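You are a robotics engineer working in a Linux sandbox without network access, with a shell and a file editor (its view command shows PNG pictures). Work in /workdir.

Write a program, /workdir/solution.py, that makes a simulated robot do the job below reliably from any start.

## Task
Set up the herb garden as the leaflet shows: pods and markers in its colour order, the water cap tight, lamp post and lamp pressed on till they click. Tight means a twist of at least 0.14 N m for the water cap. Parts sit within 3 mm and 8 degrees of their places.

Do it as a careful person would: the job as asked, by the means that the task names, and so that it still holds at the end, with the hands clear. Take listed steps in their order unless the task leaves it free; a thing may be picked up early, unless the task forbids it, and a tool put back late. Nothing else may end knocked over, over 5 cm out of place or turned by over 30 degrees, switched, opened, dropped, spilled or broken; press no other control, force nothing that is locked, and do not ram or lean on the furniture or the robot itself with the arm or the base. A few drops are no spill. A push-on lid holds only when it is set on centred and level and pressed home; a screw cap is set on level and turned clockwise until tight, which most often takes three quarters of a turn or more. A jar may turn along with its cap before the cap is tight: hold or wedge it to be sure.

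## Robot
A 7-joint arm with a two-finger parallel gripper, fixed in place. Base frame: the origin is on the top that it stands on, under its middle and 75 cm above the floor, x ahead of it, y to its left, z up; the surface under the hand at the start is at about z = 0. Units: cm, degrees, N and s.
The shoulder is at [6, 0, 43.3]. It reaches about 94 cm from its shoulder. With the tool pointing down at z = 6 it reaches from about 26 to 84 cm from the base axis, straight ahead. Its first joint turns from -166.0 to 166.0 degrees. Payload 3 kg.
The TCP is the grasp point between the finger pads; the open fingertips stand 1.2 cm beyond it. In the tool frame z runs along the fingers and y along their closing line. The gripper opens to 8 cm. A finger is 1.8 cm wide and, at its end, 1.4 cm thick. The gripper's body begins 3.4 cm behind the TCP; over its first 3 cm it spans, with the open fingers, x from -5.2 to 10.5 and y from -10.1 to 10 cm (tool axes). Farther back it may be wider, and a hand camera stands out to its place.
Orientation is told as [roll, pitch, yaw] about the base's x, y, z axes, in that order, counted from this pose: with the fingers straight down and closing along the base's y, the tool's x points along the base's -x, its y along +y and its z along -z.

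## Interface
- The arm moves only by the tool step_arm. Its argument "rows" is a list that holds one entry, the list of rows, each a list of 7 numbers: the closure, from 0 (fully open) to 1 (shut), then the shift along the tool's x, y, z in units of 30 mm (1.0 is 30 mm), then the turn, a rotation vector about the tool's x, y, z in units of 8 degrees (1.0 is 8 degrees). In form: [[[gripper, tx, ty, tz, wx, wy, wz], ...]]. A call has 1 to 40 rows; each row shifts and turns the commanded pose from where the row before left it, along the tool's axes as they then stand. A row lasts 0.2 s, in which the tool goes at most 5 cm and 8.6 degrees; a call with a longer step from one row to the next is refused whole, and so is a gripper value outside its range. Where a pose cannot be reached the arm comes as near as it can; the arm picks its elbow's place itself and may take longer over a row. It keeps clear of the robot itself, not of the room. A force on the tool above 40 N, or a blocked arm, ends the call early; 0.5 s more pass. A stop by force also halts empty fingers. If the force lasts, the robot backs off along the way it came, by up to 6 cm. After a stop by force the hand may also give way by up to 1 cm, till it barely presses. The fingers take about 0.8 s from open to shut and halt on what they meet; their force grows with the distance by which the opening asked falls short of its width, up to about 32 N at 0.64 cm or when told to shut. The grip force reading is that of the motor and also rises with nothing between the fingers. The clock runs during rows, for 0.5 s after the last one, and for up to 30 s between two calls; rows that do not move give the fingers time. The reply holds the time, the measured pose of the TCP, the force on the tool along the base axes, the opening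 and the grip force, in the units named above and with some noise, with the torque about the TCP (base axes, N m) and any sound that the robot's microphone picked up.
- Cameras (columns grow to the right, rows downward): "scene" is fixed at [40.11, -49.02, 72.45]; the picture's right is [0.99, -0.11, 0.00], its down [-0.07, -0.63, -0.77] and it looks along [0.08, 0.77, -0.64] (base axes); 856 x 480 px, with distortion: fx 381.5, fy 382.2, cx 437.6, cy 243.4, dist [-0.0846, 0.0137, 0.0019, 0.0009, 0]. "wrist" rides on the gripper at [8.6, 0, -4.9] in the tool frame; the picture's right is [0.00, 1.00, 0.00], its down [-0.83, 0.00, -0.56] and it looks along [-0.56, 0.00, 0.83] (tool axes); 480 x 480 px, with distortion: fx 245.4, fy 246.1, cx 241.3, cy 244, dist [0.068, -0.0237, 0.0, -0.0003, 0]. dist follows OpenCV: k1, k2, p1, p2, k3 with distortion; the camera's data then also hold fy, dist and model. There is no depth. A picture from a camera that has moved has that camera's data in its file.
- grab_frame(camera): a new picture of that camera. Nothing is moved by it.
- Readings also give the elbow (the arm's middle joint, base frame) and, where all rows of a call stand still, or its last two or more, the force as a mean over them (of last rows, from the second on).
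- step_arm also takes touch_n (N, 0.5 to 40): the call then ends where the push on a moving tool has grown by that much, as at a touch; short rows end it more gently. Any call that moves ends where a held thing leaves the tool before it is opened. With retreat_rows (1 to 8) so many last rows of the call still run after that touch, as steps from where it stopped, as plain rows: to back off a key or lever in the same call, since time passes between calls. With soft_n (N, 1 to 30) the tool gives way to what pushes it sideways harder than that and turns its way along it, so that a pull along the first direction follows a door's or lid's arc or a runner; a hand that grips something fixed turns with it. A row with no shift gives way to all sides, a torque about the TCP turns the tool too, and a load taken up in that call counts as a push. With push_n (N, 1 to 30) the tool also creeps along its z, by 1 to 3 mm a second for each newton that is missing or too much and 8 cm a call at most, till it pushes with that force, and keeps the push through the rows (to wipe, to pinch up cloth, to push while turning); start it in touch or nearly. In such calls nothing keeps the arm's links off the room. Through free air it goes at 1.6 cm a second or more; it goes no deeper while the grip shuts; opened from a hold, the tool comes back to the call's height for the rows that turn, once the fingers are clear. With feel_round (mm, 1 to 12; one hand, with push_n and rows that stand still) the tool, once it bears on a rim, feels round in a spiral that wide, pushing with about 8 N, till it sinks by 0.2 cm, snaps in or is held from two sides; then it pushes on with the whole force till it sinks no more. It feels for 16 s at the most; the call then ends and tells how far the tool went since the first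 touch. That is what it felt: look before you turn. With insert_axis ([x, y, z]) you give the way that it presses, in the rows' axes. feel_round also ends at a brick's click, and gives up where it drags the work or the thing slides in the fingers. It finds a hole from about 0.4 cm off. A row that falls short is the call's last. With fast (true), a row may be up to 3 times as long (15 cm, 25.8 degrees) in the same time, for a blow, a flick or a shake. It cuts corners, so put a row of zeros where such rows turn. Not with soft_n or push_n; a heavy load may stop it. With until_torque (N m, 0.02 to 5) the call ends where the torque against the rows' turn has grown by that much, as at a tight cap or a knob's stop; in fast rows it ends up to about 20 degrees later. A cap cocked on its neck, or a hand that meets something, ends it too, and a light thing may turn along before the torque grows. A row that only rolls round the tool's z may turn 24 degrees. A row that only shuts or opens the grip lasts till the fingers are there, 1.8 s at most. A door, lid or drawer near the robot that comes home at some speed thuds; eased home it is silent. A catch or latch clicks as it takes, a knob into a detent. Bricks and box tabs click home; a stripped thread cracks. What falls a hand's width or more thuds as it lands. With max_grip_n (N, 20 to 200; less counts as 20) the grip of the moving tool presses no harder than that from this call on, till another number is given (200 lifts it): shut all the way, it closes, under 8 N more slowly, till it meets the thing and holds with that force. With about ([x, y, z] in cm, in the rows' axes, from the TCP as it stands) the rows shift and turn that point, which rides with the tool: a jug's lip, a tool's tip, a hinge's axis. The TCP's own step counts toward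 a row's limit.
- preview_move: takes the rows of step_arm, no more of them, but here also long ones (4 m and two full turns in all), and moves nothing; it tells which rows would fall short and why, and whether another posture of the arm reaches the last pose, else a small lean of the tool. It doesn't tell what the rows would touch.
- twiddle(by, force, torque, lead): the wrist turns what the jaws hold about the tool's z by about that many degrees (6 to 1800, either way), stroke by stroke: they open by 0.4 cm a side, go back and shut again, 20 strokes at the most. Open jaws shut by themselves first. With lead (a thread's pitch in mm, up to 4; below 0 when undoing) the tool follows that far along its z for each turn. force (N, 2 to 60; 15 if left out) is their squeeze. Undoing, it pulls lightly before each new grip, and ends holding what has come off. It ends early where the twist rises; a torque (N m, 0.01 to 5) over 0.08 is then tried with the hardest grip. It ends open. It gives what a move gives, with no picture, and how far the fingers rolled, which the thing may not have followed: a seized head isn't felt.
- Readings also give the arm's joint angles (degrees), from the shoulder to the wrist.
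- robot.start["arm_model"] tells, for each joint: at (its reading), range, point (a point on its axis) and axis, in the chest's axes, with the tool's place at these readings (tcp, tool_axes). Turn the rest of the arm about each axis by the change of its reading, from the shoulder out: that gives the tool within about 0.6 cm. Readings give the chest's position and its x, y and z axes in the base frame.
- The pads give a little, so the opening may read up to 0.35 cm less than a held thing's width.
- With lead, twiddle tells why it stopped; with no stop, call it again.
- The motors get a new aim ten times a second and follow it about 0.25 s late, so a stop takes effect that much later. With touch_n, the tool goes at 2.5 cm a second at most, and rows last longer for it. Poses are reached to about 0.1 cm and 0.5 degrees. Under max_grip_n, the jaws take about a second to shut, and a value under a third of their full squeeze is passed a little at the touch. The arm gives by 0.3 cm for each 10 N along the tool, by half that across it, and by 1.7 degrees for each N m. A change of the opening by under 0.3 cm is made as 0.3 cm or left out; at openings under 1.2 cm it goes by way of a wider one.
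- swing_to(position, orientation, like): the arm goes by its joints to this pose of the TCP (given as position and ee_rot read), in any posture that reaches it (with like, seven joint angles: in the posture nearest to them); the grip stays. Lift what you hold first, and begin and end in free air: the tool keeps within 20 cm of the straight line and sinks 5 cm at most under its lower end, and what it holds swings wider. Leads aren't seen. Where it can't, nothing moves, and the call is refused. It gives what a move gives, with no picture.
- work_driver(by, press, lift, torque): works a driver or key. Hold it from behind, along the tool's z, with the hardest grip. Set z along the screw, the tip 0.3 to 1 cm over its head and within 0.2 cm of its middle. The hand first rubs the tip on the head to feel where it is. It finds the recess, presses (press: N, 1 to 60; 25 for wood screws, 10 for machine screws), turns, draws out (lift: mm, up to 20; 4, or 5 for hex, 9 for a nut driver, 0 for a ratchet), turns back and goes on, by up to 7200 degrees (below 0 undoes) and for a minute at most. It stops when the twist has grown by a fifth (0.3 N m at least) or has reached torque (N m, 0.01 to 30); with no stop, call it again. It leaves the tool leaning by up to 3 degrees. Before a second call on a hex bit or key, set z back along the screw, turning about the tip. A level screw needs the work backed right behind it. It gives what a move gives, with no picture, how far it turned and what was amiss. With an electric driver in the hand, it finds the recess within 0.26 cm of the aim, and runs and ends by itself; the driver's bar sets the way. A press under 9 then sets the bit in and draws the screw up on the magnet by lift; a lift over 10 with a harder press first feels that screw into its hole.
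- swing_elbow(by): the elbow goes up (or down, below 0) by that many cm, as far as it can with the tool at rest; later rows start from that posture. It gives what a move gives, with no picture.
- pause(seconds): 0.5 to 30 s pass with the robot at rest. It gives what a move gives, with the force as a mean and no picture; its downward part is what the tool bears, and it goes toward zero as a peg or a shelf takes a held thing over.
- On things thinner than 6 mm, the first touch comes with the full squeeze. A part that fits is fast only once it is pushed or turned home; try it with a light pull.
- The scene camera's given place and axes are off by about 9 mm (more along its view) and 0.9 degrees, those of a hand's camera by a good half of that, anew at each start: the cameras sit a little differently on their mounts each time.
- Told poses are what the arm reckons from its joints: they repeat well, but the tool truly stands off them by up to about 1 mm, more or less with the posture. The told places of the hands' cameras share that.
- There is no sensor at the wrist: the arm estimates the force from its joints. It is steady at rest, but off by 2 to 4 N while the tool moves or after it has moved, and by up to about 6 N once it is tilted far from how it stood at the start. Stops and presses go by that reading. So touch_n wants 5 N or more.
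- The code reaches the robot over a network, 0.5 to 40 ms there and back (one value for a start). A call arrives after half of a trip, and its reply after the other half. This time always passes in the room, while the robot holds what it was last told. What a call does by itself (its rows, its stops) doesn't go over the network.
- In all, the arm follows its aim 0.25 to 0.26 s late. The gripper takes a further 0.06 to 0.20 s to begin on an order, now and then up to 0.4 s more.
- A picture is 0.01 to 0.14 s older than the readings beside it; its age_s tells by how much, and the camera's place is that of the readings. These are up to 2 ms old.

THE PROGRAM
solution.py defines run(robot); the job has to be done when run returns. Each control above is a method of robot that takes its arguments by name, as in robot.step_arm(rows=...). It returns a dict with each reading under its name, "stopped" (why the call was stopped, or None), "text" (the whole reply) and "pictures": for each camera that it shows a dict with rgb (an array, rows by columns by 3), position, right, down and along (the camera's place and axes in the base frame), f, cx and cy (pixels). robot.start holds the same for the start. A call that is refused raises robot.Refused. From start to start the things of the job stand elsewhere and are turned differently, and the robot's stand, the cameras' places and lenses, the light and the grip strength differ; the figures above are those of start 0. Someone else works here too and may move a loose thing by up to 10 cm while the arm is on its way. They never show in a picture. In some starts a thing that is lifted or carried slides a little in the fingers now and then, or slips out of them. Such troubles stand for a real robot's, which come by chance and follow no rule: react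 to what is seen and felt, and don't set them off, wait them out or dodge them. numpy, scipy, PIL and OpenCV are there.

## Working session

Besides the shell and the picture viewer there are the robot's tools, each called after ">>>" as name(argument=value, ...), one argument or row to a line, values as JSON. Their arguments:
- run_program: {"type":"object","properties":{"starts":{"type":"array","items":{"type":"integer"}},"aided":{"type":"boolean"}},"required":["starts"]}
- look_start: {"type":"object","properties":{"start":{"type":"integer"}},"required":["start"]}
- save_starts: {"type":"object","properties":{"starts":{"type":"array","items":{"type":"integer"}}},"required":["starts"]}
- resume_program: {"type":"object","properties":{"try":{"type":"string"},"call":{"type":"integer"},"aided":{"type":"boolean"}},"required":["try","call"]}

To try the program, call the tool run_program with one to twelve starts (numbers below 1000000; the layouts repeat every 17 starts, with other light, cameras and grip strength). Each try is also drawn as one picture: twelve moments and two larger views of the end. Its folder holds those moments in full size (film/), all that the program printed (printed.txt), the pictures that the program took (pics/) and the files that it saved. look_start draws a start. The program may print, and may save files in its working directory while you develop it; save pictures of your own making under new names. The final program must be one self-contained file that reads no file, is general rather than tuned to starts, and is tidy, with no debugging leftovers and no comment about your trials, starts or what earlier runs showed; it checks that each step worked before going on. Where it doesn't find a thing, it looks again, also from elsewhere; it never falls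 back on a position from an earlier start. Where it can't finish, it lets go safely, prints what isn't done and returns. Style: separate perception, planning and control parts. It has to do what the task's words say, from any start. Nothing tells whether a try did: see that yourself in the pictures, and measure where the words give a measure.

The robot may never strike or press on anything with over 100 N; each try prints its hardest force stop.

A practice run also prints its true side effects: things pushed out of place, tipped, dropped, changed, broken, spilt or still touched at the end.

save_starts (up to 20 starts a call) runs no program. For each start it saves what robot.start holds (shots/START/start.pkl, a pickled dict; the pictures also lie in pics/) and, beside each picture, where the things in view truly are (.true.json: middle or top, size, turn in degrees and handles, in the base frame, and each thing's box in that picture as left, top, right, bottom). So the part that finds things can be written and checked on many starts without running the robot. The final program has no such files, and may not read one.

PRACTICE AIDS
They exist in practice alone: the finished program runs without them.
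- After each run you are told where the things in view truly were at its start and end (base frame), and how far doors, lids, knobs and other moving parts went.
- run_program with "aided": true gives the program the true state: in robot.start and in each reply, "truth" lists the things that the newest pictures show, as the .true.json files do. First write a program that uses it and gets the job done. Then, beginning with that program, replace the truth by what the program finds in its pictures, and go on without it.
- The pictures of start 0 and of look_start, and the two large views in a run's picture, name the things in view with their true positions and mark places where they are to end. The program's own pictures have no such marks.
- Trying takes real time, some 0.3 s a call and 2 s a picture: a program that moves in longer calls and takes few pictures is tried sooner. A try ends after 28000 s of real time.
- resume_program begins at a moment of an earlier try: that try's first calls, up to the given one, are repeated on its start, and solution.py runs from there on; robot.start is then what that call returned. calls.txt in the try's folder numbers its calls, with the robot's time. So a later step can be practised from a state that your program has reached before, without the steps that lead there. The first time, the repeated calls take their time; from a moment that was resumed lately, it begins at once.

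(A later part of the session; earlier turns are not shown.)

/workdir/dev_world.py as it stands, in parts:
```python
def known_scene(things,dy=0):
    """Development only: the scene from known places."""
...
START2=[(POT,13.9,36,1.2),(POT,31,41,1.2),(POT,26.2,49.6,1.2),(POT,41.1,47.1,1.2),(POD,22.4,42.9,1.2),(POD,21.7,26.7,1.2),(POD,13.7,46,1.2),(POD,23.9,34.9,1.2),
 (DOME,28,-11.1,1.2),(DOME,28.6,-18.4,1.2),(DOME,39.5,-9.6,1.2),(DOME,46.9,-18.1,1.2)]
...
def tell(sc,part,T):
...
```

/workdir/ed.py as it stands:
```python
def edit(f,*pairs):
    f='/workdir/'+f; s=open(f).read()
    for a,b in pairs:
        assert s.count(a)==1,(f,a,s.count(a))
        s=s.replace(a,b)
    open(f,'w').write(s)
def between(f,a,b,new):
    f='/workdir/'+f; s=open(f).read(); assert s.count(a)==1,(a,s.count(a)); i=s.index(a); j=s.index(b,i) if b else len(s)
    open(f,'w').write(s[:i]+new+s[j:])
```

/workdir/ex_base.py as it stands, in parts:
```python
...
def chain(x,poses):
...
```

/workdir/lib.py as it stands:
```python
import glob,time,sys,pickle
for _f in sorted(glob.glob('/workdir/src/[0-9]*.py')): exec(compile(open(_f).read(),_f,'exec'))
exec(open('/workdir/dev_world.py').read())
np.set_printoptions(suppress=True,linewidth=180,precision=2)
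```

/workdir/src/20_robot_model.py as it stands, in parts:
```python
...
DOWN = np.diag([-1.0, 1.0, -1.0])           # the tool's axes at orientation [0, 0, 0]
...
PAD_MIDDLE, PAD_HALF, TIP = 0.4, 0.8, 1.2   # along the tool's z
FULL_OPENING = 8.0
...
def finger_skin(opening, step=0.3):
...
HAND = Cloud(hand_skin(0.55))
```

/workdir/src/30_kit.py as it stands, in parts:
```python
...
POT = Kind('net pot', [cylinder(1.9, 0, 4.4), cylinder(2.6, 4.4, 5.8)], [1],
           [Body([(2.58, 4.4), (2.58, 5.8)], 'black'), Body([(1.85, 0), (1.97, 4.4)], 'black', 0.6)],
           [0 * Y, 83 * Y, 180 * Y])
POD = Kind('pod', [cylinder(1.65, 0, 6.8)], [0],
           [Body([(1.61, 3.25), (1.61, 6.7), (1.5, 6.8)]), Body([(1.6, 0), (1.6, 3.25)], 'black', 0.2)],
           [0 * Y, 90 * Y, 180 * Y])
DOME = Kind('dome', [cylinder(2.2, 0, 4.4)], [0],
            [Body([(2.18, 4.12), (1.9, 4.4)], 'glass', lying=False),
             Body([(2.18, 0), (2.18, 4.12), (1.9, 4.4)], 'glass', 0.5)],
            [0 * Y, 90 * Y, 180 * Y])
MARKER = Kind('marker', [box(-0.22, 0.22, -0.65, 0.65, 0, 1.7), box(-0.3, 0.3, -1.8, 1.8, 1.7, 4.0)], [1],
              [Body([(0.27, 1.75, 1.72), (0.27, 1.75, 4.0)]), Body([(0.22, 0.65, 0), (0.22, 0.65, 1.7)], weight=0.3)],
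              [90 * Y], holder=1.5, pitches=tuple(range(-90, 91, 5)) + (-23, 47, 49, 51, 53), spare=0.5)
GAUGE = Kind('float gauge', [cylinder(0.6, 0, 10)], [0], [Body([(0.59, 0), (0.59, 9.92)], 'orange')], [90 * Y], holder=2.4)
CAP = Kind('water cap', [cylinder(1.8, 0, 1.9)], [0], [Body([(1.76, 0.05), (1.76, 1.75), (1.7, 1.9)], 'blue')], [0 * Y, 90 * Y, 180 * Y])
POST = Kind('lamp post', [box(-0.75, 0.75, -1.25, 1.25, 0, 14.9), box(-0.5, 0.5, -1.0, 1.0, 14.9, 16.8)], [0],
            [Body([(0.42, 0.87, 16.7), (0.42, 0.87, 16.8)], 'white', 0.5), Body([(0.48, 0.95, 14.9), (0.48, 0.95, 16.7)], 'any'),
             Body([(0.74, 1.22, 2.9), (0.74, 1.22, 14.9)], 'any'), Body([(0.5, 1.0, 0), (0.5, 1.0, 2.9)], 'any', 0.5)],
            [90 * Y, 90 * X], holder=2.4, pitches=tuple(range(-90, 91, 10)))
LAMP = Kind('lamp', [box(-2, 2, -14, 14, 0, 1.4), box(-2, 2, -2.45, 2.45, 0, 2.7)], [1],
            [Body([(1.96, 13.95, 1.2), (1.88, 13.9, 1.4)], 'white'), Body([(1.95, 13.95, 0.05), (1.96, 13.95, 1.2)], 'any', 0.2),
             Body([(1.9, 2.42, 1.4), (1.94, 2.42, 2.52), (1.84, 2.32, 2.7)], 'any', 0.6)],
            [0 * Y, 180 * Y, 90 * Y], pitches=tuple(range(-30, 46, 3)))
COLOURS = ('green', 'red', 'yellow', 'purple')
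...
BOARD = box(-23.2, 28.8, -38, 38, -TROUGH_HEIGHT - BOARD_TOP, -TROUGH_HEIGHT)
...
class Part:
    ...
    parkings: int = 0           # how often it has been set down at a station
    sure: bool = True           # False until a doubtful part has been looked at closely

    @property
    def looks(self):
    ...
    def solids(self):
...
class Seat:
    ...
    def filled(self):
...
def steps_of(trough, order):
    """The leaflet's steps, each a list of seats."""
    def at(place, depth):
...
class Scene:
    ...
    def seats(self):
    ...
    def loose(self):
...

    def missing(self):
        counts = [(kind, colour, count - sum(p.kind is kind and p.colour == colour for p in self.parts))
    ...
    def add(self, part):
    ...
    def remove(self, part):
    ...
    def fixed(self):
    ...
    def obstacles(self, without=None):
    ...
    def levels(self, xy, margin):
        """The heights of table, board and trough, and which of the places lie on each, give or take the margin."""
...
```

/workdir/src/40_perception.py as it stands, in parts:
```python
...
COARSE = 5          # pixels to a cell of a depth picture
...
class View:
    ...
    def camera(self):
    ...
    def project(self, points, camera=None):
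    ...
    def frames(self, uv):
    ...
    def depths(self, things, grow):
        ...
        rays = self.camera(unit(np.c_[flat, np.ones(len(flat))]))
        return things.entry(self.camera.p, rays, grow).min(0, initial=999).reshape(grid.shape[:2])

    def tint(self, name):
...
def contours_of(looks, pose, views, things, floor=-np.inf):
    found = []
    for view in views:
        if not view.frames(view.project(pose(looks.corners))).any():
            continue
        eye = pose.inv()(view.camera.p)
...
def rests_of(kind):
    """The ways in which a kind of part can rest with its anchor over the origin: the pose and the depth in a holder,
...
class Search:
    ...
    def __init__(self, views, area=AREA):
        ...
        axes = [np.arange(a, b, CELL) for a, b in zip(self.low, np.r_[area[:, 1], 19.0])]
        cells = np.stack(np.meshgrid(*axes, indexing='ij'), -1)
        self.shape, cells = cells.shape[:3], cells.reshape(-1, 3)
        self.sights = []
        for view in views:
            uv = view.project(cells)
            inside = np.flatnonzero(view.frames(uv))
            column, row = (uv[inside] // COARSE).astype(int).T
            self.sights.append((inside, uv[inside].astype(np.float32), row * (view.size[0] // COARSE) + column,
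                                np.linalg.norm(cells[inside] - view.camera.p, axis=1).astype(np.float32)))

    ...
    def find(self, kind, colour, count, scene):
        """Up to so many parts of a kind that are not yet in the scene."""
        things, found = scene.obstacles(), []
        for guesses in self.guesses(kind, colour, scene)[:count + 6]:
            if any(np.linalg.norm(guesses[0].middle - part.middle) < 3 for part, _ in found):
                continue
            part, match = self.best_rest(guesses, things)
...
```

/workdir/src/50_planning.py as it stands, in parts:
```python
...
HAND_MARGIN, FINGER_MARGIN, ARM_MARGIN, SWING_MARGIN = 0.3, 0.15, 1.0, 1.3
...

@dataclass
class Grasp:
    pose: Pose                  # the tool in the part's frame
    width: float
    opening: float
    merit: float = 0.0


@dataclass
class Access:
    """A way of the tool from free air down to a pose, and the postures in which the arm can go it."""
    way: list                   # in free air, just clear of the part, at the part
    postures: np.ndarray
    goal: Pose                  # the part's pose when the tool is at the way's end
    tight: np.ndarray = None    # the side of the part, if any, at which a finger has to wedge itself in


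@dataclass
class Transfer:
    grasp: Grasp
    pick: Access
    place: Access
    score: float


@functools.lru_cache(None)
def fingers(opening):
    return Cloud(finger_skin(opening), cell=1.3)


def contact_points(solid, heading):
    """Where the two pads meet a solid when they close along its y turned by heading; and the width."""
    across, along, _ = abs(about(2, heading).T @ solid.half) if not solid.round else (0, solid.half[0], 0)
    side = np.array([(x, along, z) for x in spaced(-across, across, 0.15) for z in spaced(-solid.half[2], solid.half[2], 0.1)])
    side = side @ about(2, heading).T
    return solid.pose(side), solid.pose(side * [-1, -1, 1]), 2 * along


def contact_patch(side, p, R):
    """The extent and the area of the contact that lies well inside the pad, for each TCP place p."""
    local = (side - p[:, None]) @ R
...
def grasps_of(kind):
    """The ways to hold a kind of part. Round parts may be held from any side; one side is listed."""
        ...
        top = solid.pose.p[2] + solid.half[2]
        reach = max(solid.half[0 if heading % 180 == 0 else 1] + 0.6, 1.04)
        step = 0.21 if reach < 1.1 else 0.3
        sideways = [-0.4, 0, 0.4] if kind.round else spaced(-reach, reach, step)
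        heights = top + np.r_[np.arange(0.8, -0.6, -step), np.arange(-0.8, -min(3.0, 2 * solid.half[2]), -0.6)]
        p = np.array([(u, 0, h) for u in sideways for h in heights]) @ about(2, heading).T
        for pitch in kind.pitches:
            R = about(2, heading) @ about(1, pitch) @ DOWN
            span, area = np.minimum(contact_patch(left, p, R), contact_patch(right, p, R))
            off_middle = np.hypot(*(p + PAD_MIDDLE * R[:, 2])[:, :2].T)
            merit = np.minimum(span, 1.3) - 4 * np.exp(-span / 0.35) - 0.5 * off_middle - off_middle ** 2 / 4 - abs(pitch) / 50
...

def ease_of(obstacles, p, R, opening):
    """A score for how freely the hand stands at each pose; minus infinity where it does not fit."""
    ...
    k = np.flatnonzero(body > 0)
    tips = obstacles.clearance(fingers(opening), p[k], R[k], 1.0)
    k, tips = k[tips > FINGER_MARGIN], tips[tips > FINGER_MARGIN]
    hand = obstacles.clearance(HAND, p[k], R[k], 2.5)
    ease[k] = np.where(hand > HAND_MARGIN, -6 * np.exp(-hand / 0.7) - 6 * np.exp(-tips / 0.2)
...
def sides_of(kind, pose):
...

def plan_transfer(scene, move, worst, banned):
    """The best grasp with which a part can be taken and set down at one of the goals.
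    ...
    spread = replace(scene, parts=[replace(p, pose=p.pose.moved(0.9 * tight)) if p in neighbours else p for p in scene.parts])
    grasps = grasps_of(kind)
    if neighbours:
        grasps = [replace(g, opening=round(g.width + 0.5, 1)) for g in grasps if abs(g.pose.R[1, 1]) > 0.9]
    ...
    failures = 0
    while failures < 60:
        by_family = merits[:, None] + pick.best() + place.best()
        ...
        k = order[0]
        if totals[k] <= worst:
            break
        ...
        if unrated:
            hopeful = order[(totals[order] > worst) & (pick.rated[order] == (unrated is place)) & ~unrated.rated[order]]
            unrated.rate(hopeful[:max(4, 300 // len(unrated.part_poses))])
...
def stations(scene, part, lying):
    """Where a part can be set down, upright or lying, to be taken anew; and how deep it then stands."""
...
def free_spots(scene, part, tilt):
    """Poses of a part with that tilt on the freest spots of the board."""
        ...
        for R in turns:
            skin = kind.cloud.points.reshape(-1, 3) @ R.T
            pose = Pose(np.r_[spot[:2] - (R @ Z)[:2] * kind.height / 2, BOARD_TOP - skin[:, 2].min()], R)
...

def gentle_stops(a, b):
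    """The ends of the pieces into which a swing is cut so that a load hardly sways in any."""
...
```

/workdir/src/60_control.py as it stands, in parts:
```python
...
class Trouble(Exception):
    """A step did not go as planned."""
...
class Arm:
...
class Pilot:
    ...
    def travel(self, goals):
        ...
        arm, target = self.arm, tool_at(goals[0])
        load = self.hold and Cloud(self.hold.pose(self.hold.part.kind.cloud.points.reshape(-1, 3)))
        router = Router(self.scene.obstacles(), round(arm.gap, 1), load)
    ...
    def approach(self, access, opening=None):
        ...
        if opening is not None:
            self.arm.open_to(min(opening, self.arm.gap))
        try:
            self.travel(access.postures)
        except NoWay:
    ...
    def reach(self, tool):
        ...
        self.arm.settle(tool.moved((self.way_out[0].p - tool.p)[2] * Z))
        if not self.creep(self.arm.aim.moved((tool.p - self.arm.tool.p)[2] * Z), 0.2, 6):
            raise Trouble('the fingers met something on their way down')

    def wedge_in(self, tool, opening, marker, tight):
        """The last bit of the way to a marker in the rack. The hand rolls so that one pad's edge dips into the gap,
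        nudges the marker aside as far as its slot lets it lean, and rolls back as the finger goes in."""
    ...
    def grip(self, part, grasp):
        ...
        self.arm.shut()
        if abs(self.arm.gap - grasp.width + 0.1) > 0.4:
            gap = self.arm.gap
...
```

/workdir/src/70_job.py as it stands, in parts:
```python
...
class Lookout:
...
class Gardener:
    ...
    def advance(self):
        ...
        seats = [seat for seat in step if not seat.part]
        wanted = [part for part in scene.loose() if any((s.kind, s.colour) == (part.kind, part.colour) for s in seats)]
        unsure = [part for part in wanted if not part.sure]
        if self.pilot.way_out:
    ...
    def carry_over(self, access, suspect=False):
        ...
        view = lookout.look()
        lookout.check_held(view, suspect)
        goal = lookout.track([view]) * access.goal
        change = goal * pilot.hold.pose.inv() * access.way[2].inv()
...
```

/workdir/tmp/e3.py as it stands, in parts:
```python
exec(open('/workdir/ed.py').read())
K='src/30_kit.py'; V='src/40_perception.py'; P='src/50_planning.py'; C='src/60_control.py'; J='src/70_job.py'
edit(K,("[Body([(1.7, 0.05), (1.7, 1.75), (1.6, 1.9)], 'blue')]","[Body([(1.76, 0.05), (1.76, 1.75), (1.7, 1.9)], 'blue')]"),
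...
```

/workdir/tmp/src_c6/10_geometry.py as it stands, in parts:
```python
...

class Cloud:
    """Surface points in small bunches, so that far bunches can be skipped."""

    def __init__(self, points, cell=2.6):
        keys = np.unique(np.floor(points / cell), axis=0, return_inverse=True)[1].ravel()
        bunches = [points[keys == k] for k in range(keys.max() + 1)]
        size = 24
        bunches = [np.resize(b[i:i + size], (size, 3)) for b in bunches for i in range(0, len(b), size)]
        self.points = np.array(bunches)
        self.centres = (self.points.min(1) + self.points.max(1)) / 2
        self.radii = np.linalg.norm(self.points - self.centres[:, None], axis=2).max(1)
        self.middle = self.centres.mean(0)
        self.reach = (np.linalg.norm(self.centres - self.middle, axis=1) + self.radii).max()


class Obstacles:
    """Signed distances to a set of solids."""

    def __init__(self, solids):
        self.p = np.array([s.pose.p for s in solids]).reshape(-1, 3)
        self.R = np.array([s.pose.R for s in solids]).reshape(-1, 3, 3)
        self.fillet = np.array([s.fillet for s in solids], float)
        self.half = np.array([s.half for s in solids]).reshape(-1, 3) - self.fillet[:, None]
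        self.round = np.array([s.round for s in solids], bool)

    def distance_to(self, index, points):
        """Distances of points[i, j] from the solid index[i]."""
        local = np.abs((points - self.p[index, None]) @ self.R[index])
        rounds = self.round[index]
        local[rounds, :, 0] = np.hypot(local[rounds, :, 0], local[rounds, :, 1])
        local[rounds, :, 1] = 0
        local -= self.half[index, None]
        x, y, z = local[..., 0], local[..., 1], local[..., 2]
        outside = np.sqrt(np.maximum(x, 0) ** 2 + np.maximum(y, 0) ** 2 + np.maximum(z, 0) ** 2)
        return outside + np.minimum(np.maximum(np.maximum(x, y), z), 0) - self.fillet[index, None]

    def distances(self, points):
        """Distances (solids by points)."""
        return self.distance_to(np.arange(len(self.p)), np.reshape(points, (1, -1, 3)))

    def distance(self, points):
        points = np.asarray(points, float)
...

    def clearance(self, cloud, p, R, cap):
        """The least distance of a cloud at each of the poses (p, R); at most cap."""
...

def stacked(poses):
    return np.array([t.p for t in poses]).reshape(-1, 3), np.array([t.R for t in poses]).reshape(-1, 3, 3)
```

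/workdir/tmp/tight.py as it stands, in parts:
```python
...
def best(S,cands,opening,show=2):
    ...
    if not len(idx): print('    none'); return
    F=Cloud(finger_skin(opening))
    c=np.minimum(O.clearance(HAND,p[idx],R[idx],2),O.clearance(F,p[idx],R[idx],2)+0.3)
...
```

```bash
cd /workdir && cp -r src tmp/src_c7 && cat > tmp/e1.py <<'E'
exec(open('/workdir/ed.py').read())
between('src/10_geometry.py','class Cloud:','class Obstacles:','''class Cloud:
    """Surface points in a tree of balls, so that far bunches can be skipped. Each ball's centre is one of the points."""
    FAN = 8

    def __init__(self, points):
        self.points = points
        depth = max(int(np.ceil(np.log(len(points) / 12) / np.log(self.FAN))), 1)
        size = int(np.ceil(len(points) / self.FAN ** depth))
        bunches = np.resize(points, (1, size * self.FAN ** depth, 3))
        while bunches.shape[1] > size:
            longest = np.ptp(bunches, axis=1).argmax(1)
            order = np.take_along_axis(bunches, longest[:, None, None], 2).argsort(1)
            bunches = np.take_along_axis(bunches, order, 1).reshape(2 * len(bunches), -1, 3)
        self.levels = []
        for count in [self.FAN ** k for k in range(depth + 1)] + [size * self.FAN ** depth]:
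            bunches = bunches.reshape(count, -1, 3)
            off_middle = np.linalg.norm(bunches - (bunches.min(1) + bunches.max(1))[:, None] / 2, axis=2)
            centres = bunches[np.arange(count), off_middle.argmin(1)]
            balls = np.c_[centres, np.linalg.norm(bunches - centres[:, None], axis=2).max(1)]
            parents = len(self.levels[-1]) * self.levels[-1].shape[2] if self.levels else 1
            self.levels.append(np.ascontiguousarray(balls.reshape(parents, -1, 4).transpose(0, 2, 1), np.float32))


''')
between('src/10_geometry.py','class Obstacles:','    def distance(self, points):','''class Obstacles:
    """Signed distances to a set of solids."""

    def __init__(self, solids):
        self.p = np.array([s.pose.p for s in solids]).reshape(-1, 3)
        self.R = np.array([s.pose.R for s in solids]).reshape(-1, 3, 3)
        self.fillet = np.array([s.fillet for s in solids], np.float32)
        self.half = np.array([s.half for s in solids], np.float32).reshape(-1, 3) - self.fillet[:, None]
        self.round = np.array([s.round for s in solids], bool)

    def distance_to(self, index, local):
        """Distances of the points local[i, :, j], given in the frame of the solid index[i], from that solid."""
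        x, y, z = np.abs(local).transpose(1, 0, 2)
        rounds, half = self.round[index, None], self.half[index].T[:, :, None]
        x, y, z = np.sqrt(x * x + rounds * y * y) - half[0], ~rounds * y - half[1], z - half[2]
        outside = np.sqrt(np.maximum(x, 0) ** 2 + np.maximum(y, 0) ** 2 + np.maximum(z, 0) ** 2)
        return outside + np.minimum(np.maximum(np.maximum(x, y), z), 0) - self.fillet[index, None]

    def distances(self, points):
        """Distances (solids by points)."""
        local = self.R.transpose(0, 2, 1) @ (np.reshape(points, (-1, 3)).T - self.p[:, :, None])
        return self.distance_to(np.arange(len(self.p)), local.astype(np.float32))

''')
between('src/10_geometry.py','    def clearance(self','def stacked','''    def clearance(self, cloud, p, R, cap, floor=-0.5):
        """The least distance of a cloud at each of the poses (p, R); at most cap, and exact only above the floor."""
        least = np.full(len(p), cap, np.float32)
        root = cloud.levels[0].ravel()
        solid, pose = np.nonzero(self.distances(p + R @ root[:3]) < root[3] + cap)
        back = self.R[solid].transpose(0, 2, 1)
        axes, origins = (back @ R[pose]).astype(np.float32), (back @ (p[pose] - self.p[solid])[:, :, None]).astype(np.float32)
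        pair, parent = np.arange(len(solid)), np.zeros(len(solid), int)
        for level in cloud.levels[1:]:
            balls = level[parent]
            distance = self.distance_to(solid[pair], axes[pair] @ balls[:, :3] + origins[pair])
            np.minimum.at(least, pose[pair], distance.min(1))
            bound = least[pose[pair], None]
            near, child = np.nonzero((distance - balls[:, 3] < bound - 0.02) & (bound > floor))
            pair, parent = pair[near], parent[near] * level.shape[2] + child
        return least


''')
edit('src/50_planning.py',
 ("Cloud(finger_skin(opening), cell=1.3)","Cloud(finger_skin(opening))"),
 ("obstacles.clearance(fingers(opening), p[k], R[k], 1.0)","obstacles.clearance(fingers(opening), p[k], R[k], 1.0, FINGER_MARGIN)"),
 ("obstacles.clearance(HAND, p[k], R[k], 2.5)","obstacles.clearance(HAND, p[k], R[k], 2.5, HAND_MARGIN)"),
 ("kind.cloud.points.reshape(-1, 3) @ R.T","kind.cloud.points @ R.T"))
edit('src/60_control.py',("self.hold.part.kind.cloud.points.reshape(-1, 3)","self.hold.part.kind.cloud.points"))
edit('src/40_perception.py',
 ("""        cells = np.stack(np.meshgrid(*axes, indexing='ij'), -1)
        self.shape, cells = cells.shape[:3], cells.reshape(-1, 3)
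        self.sights = []
        for view in views:
            uv = view.project(cells)
            inside = np.flatnonzero(view.frames(uv))
            column, row = (uv[inside] // COARSE).astype(int).T
            self.sights.append((inside, uv[inside].astype(np.float32), row * (view.size[0] // COARSE) + column,
""","""        cells = np.stack(np.meshgrid(*axes, indexing='ij'), -1)
        self.shape, cells = cells.shape[:3], cells.reshape(-1, 3)
        self.sights = []
        for view in views:
            uv = np.vstack([view.project(some).astype(np.float32) for some in np.array_split(cells, 20)])
            inside = np.flatnonzero(view.frames(uv)).astype(np.int32)
            column, row = (uv[inside] // COARSE).astype(np.int16).T
            self.sights.append((inside, uv[inside], row * int(view.size[0] // COARSE) + column,
"""),
 ("""        things, found = scene.obstacles(), []
        for guesses in""","""        things, found = scene.obstacles(), []
        for view in self.views:
            view.tints.clear()
        for guesses in"""),
 ("""        return things.entry(self.camera.p, rays, grow).min(0, initial=999).reshape(grid.shape[:2])
""","""        return np.concatenate([things.entry(self.camera.p, some, grow).min(0, initial=999)
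                               for some in np.array_split(rays, 12)]).reshape(grid.shape[:2])
"""))
edit('src/70_job.py',("""        for view in views:
            view.tints.clear()
""",""))
E
python3 tmp/e1.py && (timeout 500 python3 tmp/mem.py 73 2>&1 | grep -v found | cut -c1-150 | head -24 &  S="2" A=0 B=8 timeout 500 python3 tmp/prof.py | cut -c1-400 | head -24; wait)
```

```text
import peak 82 MB cpu 0.8
views peak 140 MB cpu 0.9
      track [-0.  0.] 0.01 0.99 1061
   missing []
stock peak 229 MB cpu 32.6
         7006732 function calls (7006548 primitive calls) in 32.168 seconds

   Ordered by: cumulative time
   List reduced from 367 to 18 due to restriction <18>

   ncalls  tottime  percall  cumtime  percall filename:lineno(function)
        1    0.001    0.001   32.180   32.180 /workdir/src/70_job.py:86(take_stock)
       14    0.017    0.001   30.080    2.149 /workdir/src/40_perception.py:486(find)
       27    0.001    0.000   17.861    0.662 /workdir/src/40_perception.py:476(best_rest)
      447    0.982    0.002   12.413    0.028 /workdir/src/40_perception.py:326(sweep)
       14    1.585    0.113   12.185    0.870 /workdir/src/40_perception.py:444(guesses)
      667    0.271    0.000   12.047    0.018 /workdir/src/40_perception.py:153(contours_of)
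  580/530    0.036    0.000    7.626    0.014 {built-in method builtins.sorted}
      299    0.003    0.000    7.577    0.025 /workdir/src/40_perception.py:478(<genexpr>)
       14    0.778    0.056    7.519    0.537 /workdir/src/40_perception.py:429(votes)
    35581    5.884    0.000    7.043    0.000 /workdir/src/10_geometry.py:180(entry)
    72365    3.893    0.000    6.642    0.000 /workdir/src/40_perception.py:56(project)
       43    0.002    0.000    5.433    0.126 /workdir/src/40_perception.py:309(fit_part)
       44    0.115    0.003    5.316    0.121 /workdir/src/40_perception.py:178(fit)
2 62s net -1, net -1, net -1, net -2, yel -1, gre -1, pur -2, red -1, dom 0, dom 1, dom -1, dom -0, yel>st -4 6s, yel -2, gre>st -4 5s, gre -1, pur>st -7, pur -1, red>st -4 5s, red -1, flo -0, wat -6, lam -1, lam>st -5, lam 1
peak 132.25
         5109332 function calls (5094346 primitive calls) in 62.977 seconds

   Ordered by: cumulative time
   List reduced from 2349 to 28 due to restriction <28>

   ncalls  tottime  percall  cumtime  percall filename:lineno(function)
    406/1    0.017    0.000   63.011   63.011 {built-in method builtins.exec}
       25    0.021    0.001   61.732    2.469 /workdir/src/50_planning.py:398(plan_move)
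       36    0.921    0.026   61.640    1.712 /workdir/src/50_planning.py:314(plan_transfer)
     2179    0.836    0.000   45.573    0.021 /workdir/src/50_planning.py:255(rate)
     8650   10.448    0.001   24.990    0.003 /workdir/src/10_geometry.py:193(clearance)
     3341    0.470    0.000   23.129    0.007 /workdir/src/50_planning.py:89(ease_of)
     2720    0.517    0.000   20.461    0.008 /workdir/src/50_planning.py:125(strain_of)
     3368    7.449    0.002   18.763    0.006 /workdir/src/20_robot_model.py:47(solve_postures)
   104419    9.836    0.000    9.836    0.000 {method 'reduce' of 'numpy.ufunc' objects}
    44408    8.805    0.000    8.863    0.000 /workdir/src/10_geometry.py:163(distance_to)
        8    0.230    0.029    6.322    0.790 /workdir/src/50_planning.py:59(grasps_of)
    53504    0.104    0.000    5.160    0.000 {method 'min' of 'numpy.ndarray' objects}
     9498    2.300    0.000    4.623    0.000 /workdir/src/20_robot_model.py:91(joint_room)
     9092    0.027    0.000    4.356    0.000 {method 'max' of 'numpy.ndarray' objects}
```

```bash
cd /workdir && grep -h -c . runs/02[2-5]*/out.txt | tr '\n' ' '; echo; grep -E "slipped|no longer|otherwise|shifted|missed|left the tool|leaves" runs/02[2-5]*/out.txt | cut -c1-230; ls runs/025_start42; cat lo.sh
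```

```text
103 22 545 566 539 22 539 284 282 174 293 305 174 325 272 408 
runs/023_start34/out.txt:        509.1 [29.85 31.31 20.92] F [7.2, -7.4, -2.6] gap 0.0 ['heard: thud', 'stopped: the held thing left the tool']
runs/023_start34/out.txt:509 s: the yellow pod slipped out of the fingers
runs/023_start34/out.txt:        986.7 [22.34 -0.86 11.46] F [1.9, 0.1, -1.1] gap 0.0 ['stopped: the held thing left the tool']
runs/023_start34/out.txt:987 s: the green marker slipped out of the fingers
runs/023_start34/out.txt:        1078.8 [22.79 -2.48 13.81] F [1.3, -1.7, -0.2] gap 0.0 ['stopped: the held thing left the tool']
runs/023_start34/out.txt:1079 s: the purple marker slipped out of the fingers
runs/023_start38/out.txt:        989.7 [32.    8.03 18.34] F [1.0, 0.8, -2.0] gap 0.0 ['stopped: the held thing left the tool']
runs/023_start38/out.txt:990 s: the red marker slipped out of the fingers
runs/023_start39/out.txt:852 s: the red marker was missed: the fingers closed to 1.9 cm on the red marker
runs/023_start39/out.txt:        932.9 [33.56  5.7  13.51] F [-0.3, 0.5, 0.4] gap 0.5 ['the tool went since the first touch: [0.04, 0.27, -0.16]', 'stopped in row 3: the held thing left the tool']
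runs/023_start39/out.txt:1067 s: the green marker is no longer where it was
runs/023_start47/out.txt:835 s: the green marker was missed: the fingers closed to 1.2 cm on the green marker
runs/023_start47/out.txt:903 s: the red marker stands otherwise than thought
runs/023_start47/out.txt:931 s: the lamp post is no longer where it was
runs/024_start20/out.txt:316 s: the red marker stands otherwise than thought
runs/024_start20/out.txt:330 s: the red marker stands otherwise than thought
runs/024_start56/out.txt:191 s: the red marker stands otherwise than thought
runs/024_start56/out.txt:199 s: the red marker stands otherwise than thought
runs/024_start56/out.txt:294 s: the purple marker was missed: the fingers closed to 0.0 cm on the purple marker
runs/024_start56/out.txt:362 s: the purple marker was missed: the fingers closed to 0.0 cm on the purple marker
runs/024_start59/out.txt:102 s: the red marker stands otherwise than thought
runs/024_start59/out.txt:111 s: the red marker stands otherwise than thought
runs/024_start59/out.txt:213 s: the purple marker was missed: the fingers closed to 0.0 cm on the purple marker
runs/024_start59/out.txt:287 s: the purple marker was missed: the fingers closed to 1.3 cm on the purple marker
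runs/024_start59/out.txt:471 s: the green marker was missed: the fingers closed to 0.0 cm on the green marker
runs/025_start35/out.txt:300 s: the red marker stands otherwise than thought
runs/025_start35/out.txt:540 s: the water cap stands otherwise than thought
runs/025_start36/out.txt:267 s: the red marker stands otherwise than thought
runs/025_start36/out.txt:317 s: the red marker stands otherwise than thought
runs/025_start36/out.txt:327 s: the red marker stands otherwise than thought
runs/025_start36/out.txt:345 s: the red marker stands otherwise than thought
runs/025_start36/out.txt:354 s: the red marker stands otherwise than thought
runs/025_start42/out.txt:        118.5 [33.01 23.95 18.98] F [-0.1, -0.8, -1.3] gap 0.0 ['heard: thud', 'stopped: the held thing left the tool']
runs/025_start42/out.txt:118 s: the red marker slipped out of the fingers
runs/025_start73/out.txt:99 s: the red marker stands otherwise than thought
runs/025_start73/out.txt:106 s: the red marker stands otherwise than thought
runs/025_start73/out.txt:116 s: the red marker stands otherwise than thought
runs/025_start73/out.txt:125 s: the red marker stands otherwise than thought
calls.txt
film
film.png
log.pk
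out.txt
pics
printed.txt
solution.py
#!/bin/bash
# lo.sh RUN START [from-pattern] : condensed log
f=$(printf "/workdir/runs/%03d_start%s/out.txt" $1 $2)
grep -v "found \|near \|option" $f | sed -n "/${3:-trough}/,\$p" | awk '/^ +pic /{p=p" #"$2; next} {print $0 p; p=""}' | sed 's/stopped in row/sir/; s/the tool went since the first touch/went/; s/it sank and bears again, or is held from two sides/SANK/; s/  */ /g' | cut -c1-${W:-190} | head -${N:-200}
```

```bash
cd /workdir && cat > tmp/e2.py <<'E'
exec(open('/workdir/ed.py').read())
P='src/50_planning.py'
edit(P,("""    opening: float
    merit: float = 0.0
""","""    opening: float
    merit: float = 0.0
    rough: bool = False         # whether the part may turn as the fingers shut
"""),
("""def ease_of(obstacles""",'''def pinches_of(part):
    """Rough grasps that take a part from above across its middle, however it lies."""
    skin, frame = part.pose(part.kind.cloud.points), sides_of(part.kind, part.pose)[0]
    body, middle = Obstacles(part.solids()), skin.mean(0)
    found = []
    for heading, pitch in itertools.product(range(0, 360, 10), range(-45, 46, 15)):
        level = about(2, heading)
        R = level @ about(1, pitch) @ DOWN
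        lowest = skin[:, 2].min() + 0.2 + abs(R[2]) @ [0.9, 0, TIP]
        for aside, height in itertools.product((0, 0.7, -0.7, 1.5, -1.5), {max(middle[2] + rise, lowest) for rise in (0, 0.7, 1.4)}):
            p = np.r_[middle[:2], height] + aside * level[:, 0]
            x, y, z = ((skin - p) @ R).T
            on_pad = (abs(x) < 0.85) & (abs(z - PAD_MIDDLE) < PAD_HALF - 0.05)
            on_core, passed = on_pad & (abs(x) < 0.35), abs((skin - p) @ level[:, 0]) < 1.2 + abs(pitch) / 45
            if on_core.sum() < 4:
                continue
            centre, width = (y[on_pad].min() + y[on_pad].max()) / 2, np.ptp(y[on_pad])
            slant = np.ptp(y[(abs(x) < 0.9) & (abs(z) < 2.5)]) - np.ptp(y[on_core])
            opening = np.ceil(4 * abs(y[passed] - centre).max() + 1.6) / 2
            if slant < 0.75 and opening <= FULL_OPENING:
                merit = -abs(aside) - abs(pitch) / 40 - 4 * slant - 0.2 * opening
                found.append(Grasp(Pose(p + centre * R[:, 1], R), width, opening, merit, True))
    free = body.clearance(HAND, *stacked([grasp.pose for grasp in found]), 1.0) > 0.6
    return [replace(grasp, pose=frame.inv() * grasp.pose) for grasp in itertools.compress(found, free)]


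def ease_of(obstacles'''),
("def plan_transfer(scene, move, worst, banned):","def plan_transfer(scene, move, banned):"),
("""    grasps = grasps_of(kind)
    if neighbours:""","""    grasps = pinches_of(part) if move.rough else grasps_of(kind)
    if neighbours:"""),
("    while failures < 60:","    while grasps and failures < 60:"),
("        if totals[k] <= worst:","        if totals[k] <= move.worst:"),
("(totals[order] > worst)","(totals[order] > move.worst)"))
between(P,'@dataclass\nclass Move:','def gentle_stops','''@dataclass
class Move:
    """What is to be done with a part next: it goes to its seat or, without one, to a station."""
    part: Part
    goals: list
    lead: float
    worst: float                # the lowest score of a transfer that will do
    seat: Seat = None
    rough: bool = False
    transfer: Transfer = None


def seating(part, seats, worst):
    seat = next(s for s in seats if s.colour == part.colour)
    return Move(part, [seat.pose * Pose(R=about(2, yaw)) for yaw in part.facings], seat.lead, worst, seat)


def parking(scene, part, lying):
    return Move(part, *stations(scene, part, lying), -16)


def fetching(scene, part):
    """A part that lies awkwardly is taken into the open just as it lies."""
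    return Move(part, free_spots(scene, part, part.pose.R), 0.0, -25, rough=True)


def moves_toward(scene, parts, seats):
    """The moves that bring one of the parts nearer to its seat, the better ones first."""
    steady = [part for part in parts if not part.tumbled]
    yield from (seating(part, seats, -6.5) for part in steady if part.upright)
    yield from (parking(scene, part, part.pose.R[2, 2] < -0.7) for part in steady if not (part.upright and part.parkings))
    yield from (seating(part, seats, -25) for part in steady if part.upright)
    yield from (fetching(scene, part) for part in parts if part.tumbled or not part.upright and not part.parkings)
    yield from (seating(part, seats, -25) for part in steady if not part.upright)


def moves_aside(scene, part):
    yield from (parking(scene, part, lying) for lying in (False, True) if not part.tumbled)
    yield fetching(scene, part)


def first_feasible(scene, moves, banned):
    for move in moves:
        move.transfer = move.goals and plan_transfer(scene, move, banned)
        print('      option', move.part, 'seat' if move.seat else 'rough' if move.rough else 'station', len(move.goals), move.transfer and round(move.transfer.score, 1)) #dev
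        if move.transfer:
            return move
    return None


def blockers_of(scene, part, seats, banned):
    """The loose things that have to go before a part can be moved."""
    def is_free_without(others):
        rest = replace(scene, parts=[other for other in scene.parts if other not in others])
        return first_feasible(rest, moves_toward(rest, [part], seats), banned) is not None

    distances = {other: Obstacles(other.solids()).distance(part.middle) for other in scene.loose()
                 if other is not part and not other.racked}
    blockers = sorted((other for other in distances if distances[other] < 14), key=distances.get)
    if not blockers or not is_free_without(blockers):
        return []
    for other in blockers[::-1]:
        rest = [blocker for blocker in blockers if blocker is not other]
        blockers = rest if rest and is_free_without(rest) else blockers
    return blockers


def plan_move(scene, seats, banned):
    """The next move toward filling one of the seats."""
    def room(part):
        others = Obstacles([s for other in scene.loose() if other is not part for s in other.solids()])
        return np.sort(others.distances(part.middle)[:, 0])[:3].clip(0, 8).sum()

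    parts = sorted(scene.parts_for(seats), key=lambda part: (not part.upright, -room(part)))
    return first_feasible(scene, itertools.chain(
        moves_toward(scene, parts, seats),
        (move for part in parts for other in blockers_of(scene, part, seats, banned) for move in moves_aside(scene, other)),
        (move for part in parts if not part.racked for move in moves_aside(scene, part))), banned)


''')
edit('src/30_kit.py',("""    sure: bool = True           # False until a doubtful part has been looked at closely
""","""    sure: bool = True           # False until a doubtful part has been looked at closely
    tumbled: bool = False       # whether it leans on something or lies on top of it
"""),
("""    def missing(self):""","""    def parts_for(self, seats):
        return [part for part in self.loose() if any((s.kind, s.colour) == (part.kind, part.colour) for s in seats)]

    def missing(self):"""))
edit('src/70_job.py',("        wanted = [part for part in scene.loose() if any((s.kind, s.colour) == (part.kind, part.colour) for s in seats)]\n","        wanted = scene.parts_for(seats)\n"),
("""        lookout.check_held(view, suspect)
""","""        if pilot.hold.known:
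            lookout.check_held(view, suspect)
"""))
edit('src/60_control.py',
("""        if abs(self.arm.gap - grasp.width + 0.1) > 0.4:""","""        if self.arm.gap < 0.2 or abs(self.arm.gap - grasp.width + 0.1) > (1.5 if grasp.rough else 0.4):"""),
("self.arm.gap)\n\n    def height_over","self.arm.gap, not grasp.rough)\n\n    def height_over"),
("""        if not self.creep(self.arm.aim.moved((tool.p - self.arm.tool.p)[2] * Z), 0.2, 6):
            raise Trouble('the fingers met something on their way down')
""","""        if not self.creep(self.arm.aim.moved((tool.p - self.arm.tool.p)[2] * Z), 0.2, 6):
            if (self.arm.tool.p - tool.p)[2] > 0.2:
                raise Trouble('the fingers met something on their way down')
            self.arm.glide([self.arm.aim.moved(0.12 * Z)])
"""))
E
python3 tmp/e2.py && cat > tmp/mc.py <<'E'
"""mc.py KIND N SEED : plans for parts that lie at random places."""
exec(open('lib.py').read())
import os
_p=print
def print(*a):
    if os.environ.get('V'): _p(*a)
kind=globals()[sys.argv[1]]; rng=np.random.default_rng(int(sys.argv[3]))
stage={POT:0,POD:1,DOME:2,MARKER:3,GAUGE:4,CAP:5,POST:6,LAMP:7}[kind]
t00=time.time()
for n in range(int(sys.argv[2])):
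    if time.time()-t00>float(os.environ.get('T',200)): break
    sc=known_scene([t for t in START2 if {POT:0,POD:1,DOME:2}[t[0]]>stage],5*(rng.random()<0.35)); sc.steps=steps_of(sc.trough,COLOURS)
    for step in sc.steps[:stage]:
        for x in step:
            p=next((p for p in sc.loose() if (p.kind,p.colour)==(x.kind,x.colour)),None)
            if p: sc.parts.remove(p)
            x.part=x.filled(); sc.parts.append(x.part)
    seat=sc.steps[stage][rng.integers(len(sc.steps[stage]))]
    for x in sc.steps[stage]:
        p=next((p for p in sc.loose() if (p.kind,p.colour)==(x.kind,x.colour)),None)
        if p: sc.parts.remove(p)
        if x is not seat: x.part=x.filled(); sc.parts.append(x.part)
    O=Obstacles([s for s in sc.fixed() if not np.array_equal(s.half,BOARD.half)]+[s for p in sc.parts for s in p.solids()])
    for _ in range(500):
        rests=[r for r in rests_of(kind) if not r[1]]; tilts=sorted({round(r[0].R[2,2],1) for r in rests}); t=tilts[rng.integers(len(tilts))]
        if kind in (POD,POT,DOME) and rng.random()<0.6: t=tilts[1]
        rests=[r for r in rests if round(r[0].R[2,2],1)==t]; pose=rests[rng.integers(len(rests))][0]
        xy=np.r_[rng.uniform(15,44),rng.uniform(-18,45)]; level=[l for l,v in sc.levels(xy[None],0) if v[0]][0]
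        part=Part(kind,pose.moved(np.r_[xy,level]),seat.colour)
        if O.clearance(kind.cloud,*stacked([part.pose.moved(0.15*Z)]),1)[0]>0.05: break
    sc.add(part); out=['%s %s ax %s'%(kind.name,part.middle.round(1),part.pose.R[:,2].round(1))]
    for _ in range(7):
        t=time.time(); m=plan_move(sc,[seat],[])
        if not m: out.append('NOPLAN %.0fs'%(time.time()-t)); break
        out.append('%s>%s %.0f (%.0fs)'%(str(m.part)[-6:],'seat' if m.seat else 'rough' if m.rough else 'st',m.transfer.score,time.time()-t))
        if os.environ.get('V'): tell(sc,m.part,m.transfer)
        m.part.pose=m.transfer.place.goal; m.part.depth=m.lead; m.part.parkings+=1
        if m.seat: break
    _p(' | '.join(out),flush=True)
E
(T=150 timeout 400 python3 tmp/mc.py MARKER 20 1 > tmp/a.txt 2>&1 & T=150 timeout 400 python3 tmp/mc.py POD 20 2 > tmp/b.txt 2>&1; wait); cat tmp/a.txt tmp/b.txt
```

```text
marker [18.4 42.2  1.5] ax [ 0.9 -0.5  0. ] | marker>rough -3 (3s) | marker>rough -2 (3s) | marker>rough -2 (3s) | marker>rough -2 (3s) | marker>rough -2 (3s) | marker>rough -2 (3s) | marker>rough -2 (3s)
marker [39.7  7.3  9.1] ax [-0.9  0.5  0. ] | marker>rough -3 (1s) | marker>rough -3 (3s) | marker>rough -3 (3s) | marker>rough -3 (3s) | marker>rough -3 (3s) | marker>rough -3 (3s) | marker>rough -3 (3s)
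marker [37.6  1.9  9.1] ax [ 0.3 -1.   0. ] | marker>rough -5 (1s) | marker>rough -3 (3s) | marker>rough -2 (3s) | marker>rough -2 (3s) | marker>rough -2 (3s) | marker>rough -2 (3s) | marker>rough -2 (3s)
marker [22.  28.7  1.5] ax [0.7 0.7 0. ] | marker>rough -4 (1s) | marker>rough -2 (3s) | marker>rough -2 (3s) | marker>rough -2 (3s) | marker>rough -2 (3s) | marker>rough -2 (3s) | marker>rough -2 (3s)
marker [30.  -1.   1.5] ax [0.9 0.5 0. ] | marker>rough -11 (1s) | marker>rough -2 (4s) | marker>rough -2 (3s) | marker>rough -2 (3s) | marker>rough -2 (3s) | marker>rough -2 (3s) | marker>rough -2 (3s)
marker [ 30.2 -11.5   1.5] ax [-0.3  1.   0. ] | marker>rough -5 (1s) | marker>rough -3 (5s) | marker>rough -3 (3s) | marker>rough -3 (3s) | marker>rough -3 (3s) | marker>rough -3 (3s) | marker>rough -3 (4s)
marker [33.5 39.4  1.5] ax [-0.9  0.5  0. ] | marker>rough -6 (1s) | marker>rough -3 (4s) | marker>rough -3 (3s) | marker>rough -2 (3s) | marker>rough -2 (3s) | marker>rough -2 (3s) | marker>rough -2 (4s)
marker [ 28.5 -13.2   1.5] ax [-0.3 -1.   0. ] | marker>rough -6 (1s) | marker>rough -3 (5s) | marker>rough -2 (3s) | marker>rough -2 (3s) | marker>rough -2 (4s) | marker>rough -2 (3s) | marker>rough -2 (4s)
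pod [17.7 19.8  4.6] ax [ 0.  0. -1.] | en pod>rough -7 (3s) | en pod>rough -1 (4s) | en pod>rough -1 (4s) | en pod>rough -1 (4s) | en pod>rough -1 (4s) | en pod>rough -1 (4s) | en pod>rough -1 (4s)
pod [27.7 38.2  4.6] ax [0. 0. 1.] | le pod>seat -2 (2s)
pod [41.8 36.  10.4] ax [-0.5 -0.9  0. ] | ow pod>st -2 (0s) | ow pod>seat -1 (3s)
pod [31.  41.9  2.8] ax [-0.9 -0.5  0. ] | ow pod>rough -2 (1s) | ow pod>st -2 (0s) | ow pod>seat -1 (3s)
pod [29.7 42.8  4.6] ax [ 0.  0. -1.] | ow pod>rough -1 (2s) | ow pod>rough -1 (4s) | ow pod>rough -1 (3s) | ow pod>rough -1 (3s) | ow pod>rough -1 (3s) | ow pod>rough -1 (4s) | ow pod>rough -1 (4s)
pod [ 16.6 -14.4   2.8] ax [1. 0. 0.] | ow pod>st -11 (0s) | ow pod>seat -1 (3s)
pod [ 42.9 -14.3   4.6] ax [ 0.  0. -1.] | ed pod>rough -1 (2s) | ed pod>rough -1 (3s) | ed pod>rough -1 (4s) | ed pod>rough -1 (4s) | ed pod>rough -1 (4s) | ed pod>rough -1 (4s) | ed pod>rough -1 (4s)
pod [41.2 36.6 12.2] ax [ 0.  0. -1.] | le pod>rough -1 (3s) | le pod>rough -1 (4s) | le pod>rough -1 (4s) | le pod>rough -1 (4s) | le pod>rough -1 (3s) | le pod>rough -1 (4s) | le pod>rough -1 (4s)
pod [ 32.8 -12.6   4.6] ax [ 0.  0. -1.] | ed pod>rough -2 (3s) | ed pod>rough -1 (3s) | ed pod>rough -1 (4s) | ed pod>rough -1 (4s) | ed pod>rough -1 (5s) | ed pod>rough -1 (4s) | ed pod>rough -1 (4s)
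pod [28.2 44.2  2.8] ax [-0.9 -0.5  0. ] | en pod>st -4 (0s) | en pod>seat -1 (2s)
pod [41.  -3.4 10.4] ax [0.9 0.5 0. ] | le pod>st -2 (1s) | le pod>seat -2 (3s)
pod [35.1 38.2  4.6] ax [ 0.  0. -1.] | ow pod>rough -2 (2s) | ow pod>rough -1 (4s) | ow pod>rough -1 (4s) | ow pod>rough -1 (4s) | ow pod>rough -1 (4s) | ow pod>rough -1 (4s) | ow pod>rough -1 (4s)
```

```bash
cd /workdir && cat > tmp/e3.py <<'E'
exec(open('/workdir/ed.py').read())
P='src/50_planning.py'
edit(P,("""        reach = max(solid.half[0 if heading % 180 == 0 else 1] + 0.6, 1.04)
        step = 0.21 if reach < 1.1 else 0.3
        sideways = [-0.4, 0, 0.4] if kind.round else spaced(-reach, reach, step)
""","""        half = solid.half[0 if heading % 180 == 0 else 1]
        reach = max(half + 0.6, 1.04)
        step = 0.21 if reach < 1.1 else 0.3
        sideways = [-0.4, 0, 0.4] if kind.round else list(spaced(-reach, reach, step))
"""),
("""        p = np.array([(u, 0, h) for u in sideways for h in heights]) @ about(2, heading).T
        for pitch in kind.pitches:
""","""        for pitch in kind.pitches:
            flat = [np.sign(pitch) * (tip_depth(90 - abs(pitch)) - half + room) for room in (0.2, 0.28) if half < 0.4 and abs(pitch) > 40]
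            p = np.array([(u, 0, h) for u in sideways + flat for h in heights]) @ about(2, heading).T
"""),
("""@functools.lru_cache(None)
def grasps_of(kind):""",'''def tip_depth(pitch):
    """How far the fingertips reach below the TCP."""
    return abs(about(1, pitch)[2]) @ [0.9, 0, TIP]


@functools.lru_cache(None)
def grasps_of(kind):'''),
("0.2 + abs(R[2]) @ [0.9, 0, TIP]","0.2 + tip_depth(pitch)"),
("""            on_core, passed = on_pad & (abs(x) < 0.35), abs((skin - p) @ level[:, 0]) < 1.2 + abs(pitch) / 45
""","""            on_core = on_pad & (abs(x) < 0.35)
            passed = (abs((skin - p) @ level[:, 0]) < 1.2 + abs(pitch) / 45) & (skin[:, 2] > height - tip_depth(pitch) - 0.3)
"""),
("(abs(x) < 0.9) & (abs(z) < 2.5)","(abs(x) < 0.9) & (abs(z) < 1.5)"),
("merit = -abs(aside) - abs(pitch) / 40 -","merit = -abs(aside) - 0.5 * (height - middle[2]) - abs(pitch) / 40 -"),
("    return Move(part, *stations(scene, part, lying), -16)","    return Move(part, *stations(scene, part, lying), -16, rough=lying and not part.upright)"))
E
python3 tmp/e3.py && python3 - <<'E'
exec(open('/workdir/lib.py').read())
for pitch in (60,-60): print(pitch,(about(1,pitch)@DOWN)[:,2])
E
(V=1 T=20 timeout 400 python3 tmp/mc.py MARKER 3 1 > tmp/a.txt 2>&1 & V=1 T=20 timeout 400 python3 tmp/mc.py POD 1 2 > tmp/b.txt 2>&1; wait); cat tmp/a.txt tmp/b.txt
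```

```text
60 [-0.87  0.   -0.5 ]
-60 [ 0.87  0.   -0.5 ]
      option purple marker station 24 -5.7
purple marker score -5.66 merit -1.63 width 3.60
    pick p=[19.48 41.59  2.65] yaw 150 pitch 0 roll 0 hand 2.00 tips 0.25 body 24.92 leg [0.  0.  5.6] 37 [ 16.  40.  44. 139. -72.  28. -28.]
    place p=[33.8   0.02 11.65] yaw -90 pitch 90 roll 0 hand 1.03 tips 1.11 body 9.81 leg [0.  0.  5.3] 24 [ 13.  46. -44. 142.  67. 118. -10.]
      option purple marker seat 2 -1.4
purple marker score -1.41 merit 0.88 width 3.60
    pick p=[33.8   0.99 12.41] yaw 90 pitch -10 roll 0 hand 3.00 tips 1.41 body 8.80 leg [0.  0.  5.3] 10 [  -7.   12.   -5.  148. -154.  -25.   53.]
    place p=[31.09  8.9  11.11] yaw -0 pitch -10 roll 0 hand 1.86 tips 0.97 body 5.97 leg [0.  0.  2.7] 6 [  40.   10.  -27.  157. -150.   -5. -196.]
marker [18.4 42.2  1.5] ax [ 0.9 -0.5  0. ] | marker>st -6 (3s) | marker>seat -1 (2s)
      option purple marker station 24 -6.5
purple marker score -6.49 merit -1.63 width 3.60
    pick p=[38.71  7.95 10.25] yaw -30 pitch 0 roll 0 hand 1.23 tips 0.25 body 16.12 leg [0.  0.  5.6] 19 [-84.  41.  79. 160. -77.  41.  95.]
    place p=[33.8   5.02 11.65] yaw -90 pitch 90 roll 0 hand 1.03 tips 1.11 body 8.85 leg [0.  0.  5.3] 23 [ 11.  39. -35. 147.  71. 110.  -7.]
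      option purple marker seat 2 -1.1
purple marker score -1.13 merit 0.82 width 3.60
    pick p=[33.8   5.99 12.41] yaw 90 pitch -15 roll 0 hand 3.00 tips 1.38 body 9.25 leg [0.  0.  5.3] 12 [ -27.   14.   21.  148. -154.  -23.   59.]
    place p=[31.09 13.9  11.11] yaw -0 pitch -15 roll 0 hand 2.18 tips 0.92 body 8.67 leg [0.  2.8 4.6] 2 [  92.   15.  -61.  153. -145.   -8. -181.]
marker [39.7  7.3  9.1] ax [-0.9  0.5  0. ] | marker>st -6 (1s) | marker>seat -1 (1s)
      option green marker station 24 -8.4
green marker score -8.43 merit -3.15 width 3.60
    pick p=[38.2  -0.16 10.17] yaw 105 pitch 0 roll 0 hand 2.21 tips 0.17 body 13.55 leg [ 2.5 -0.   5. ] 40 [  83.   22.  -69.  160.   61.   24. -148.]
    place p=[33.8   0.1  12.62] yaw -90 pitch 90 roll 0 hand 1.10 tips 1.85 body 9.78 leg [0.  0.  5.3] 25 [  7.  40. -39. 143.  64. 113.  -7.]
      option green marker seat 2 -1.3
green marker score -1.34 merit 0.09 width 3.60
    pick p=[33.8   0.78 12.41] yaw -90 pitch 53 roll 0 hand 3.00 tips 1.25 body 9.27 leg [0.  0.  5.3] 19 [ 70.  78. -83. 159.  94. 129.   2.]
    place p=[30.88 30.5  11.11] yaw 180 pitch 53 roll 0 hand 2.72 tips 0.87 body 18.78 leg [0.  0.  5.4] 8 [  94.   11.  -30.  156. -103.   43.  -16.]
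marker [37.6  1.9  9.1] ax [ 0.3 -1.   0. ] | marker>st -8 (1s) | marker>seat -1 (2s)
      option green pod rough 16 -9.3
green pod score -9.32 merit -5.28 width 3.00
    pick p=[19.08 19.29  6.  ] yaw -20 pitch 45 roll 0 hand 1.12 tips 0.71 body 6.77 leg [ 2.  -0.7  5.2] 50 [ 82.  22. -44. 159.  63.  61.  -4.]
    place p=[17.01 41.19  4.35] yaw -45 pitch -45 roll 0 hand 0.86 tips 1.67 body 27.71 leg [0.  0.  5.6] 10 [  44.   44.   43.  123.  -61.   79. -184.]
      option green pod station 2 -1.9
green pod score -1.86 merit -0.06 width 3.30
    pick p=[18.57 39.63  3.25] yaw 135 pitch -25 roll 0 hand 1.55 tips 0.58 body 22.17 leg [0.  0.  5.6] 10 [ 114.   32.  -40.  144.   98.   40. -148.]
    place p=[17.6 47.7  5.4] yaw 180 pitch 65 roll 0 hand 2.18 tips 2.88 body 29.10 leg [0.  0.  5.6] 7 [ 97.  37.  -2. 125. -77.  66. -19.]
      option green pod seat 1 -0.6
green pod score -0.61 merit 0.59 width 3.30
    pick p=[18.  47.7  8.2] yaw 80 pitch -0 roll 0 hand 3.00 tips 3.00 body 28.61 leg [0.  0.  5.6] 32 [ 26.  32.  44. 135. -47.  30.  29.]
    place p=[36.  35.5 11.8] yaw 50 pitch -0 roll 0 hand 3.00 tips 0.40 body 25.88 leg [0. 0. 2.] 42 [  2.  18.  44. 143. -28.  27.  20.]
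pod [17.7 19.8  4.6] ax [ 0.  0. -1.] | en pod>rough -9 (2s) | en pod>st -2 (0s) | en pod>seat -1 (2s)
```

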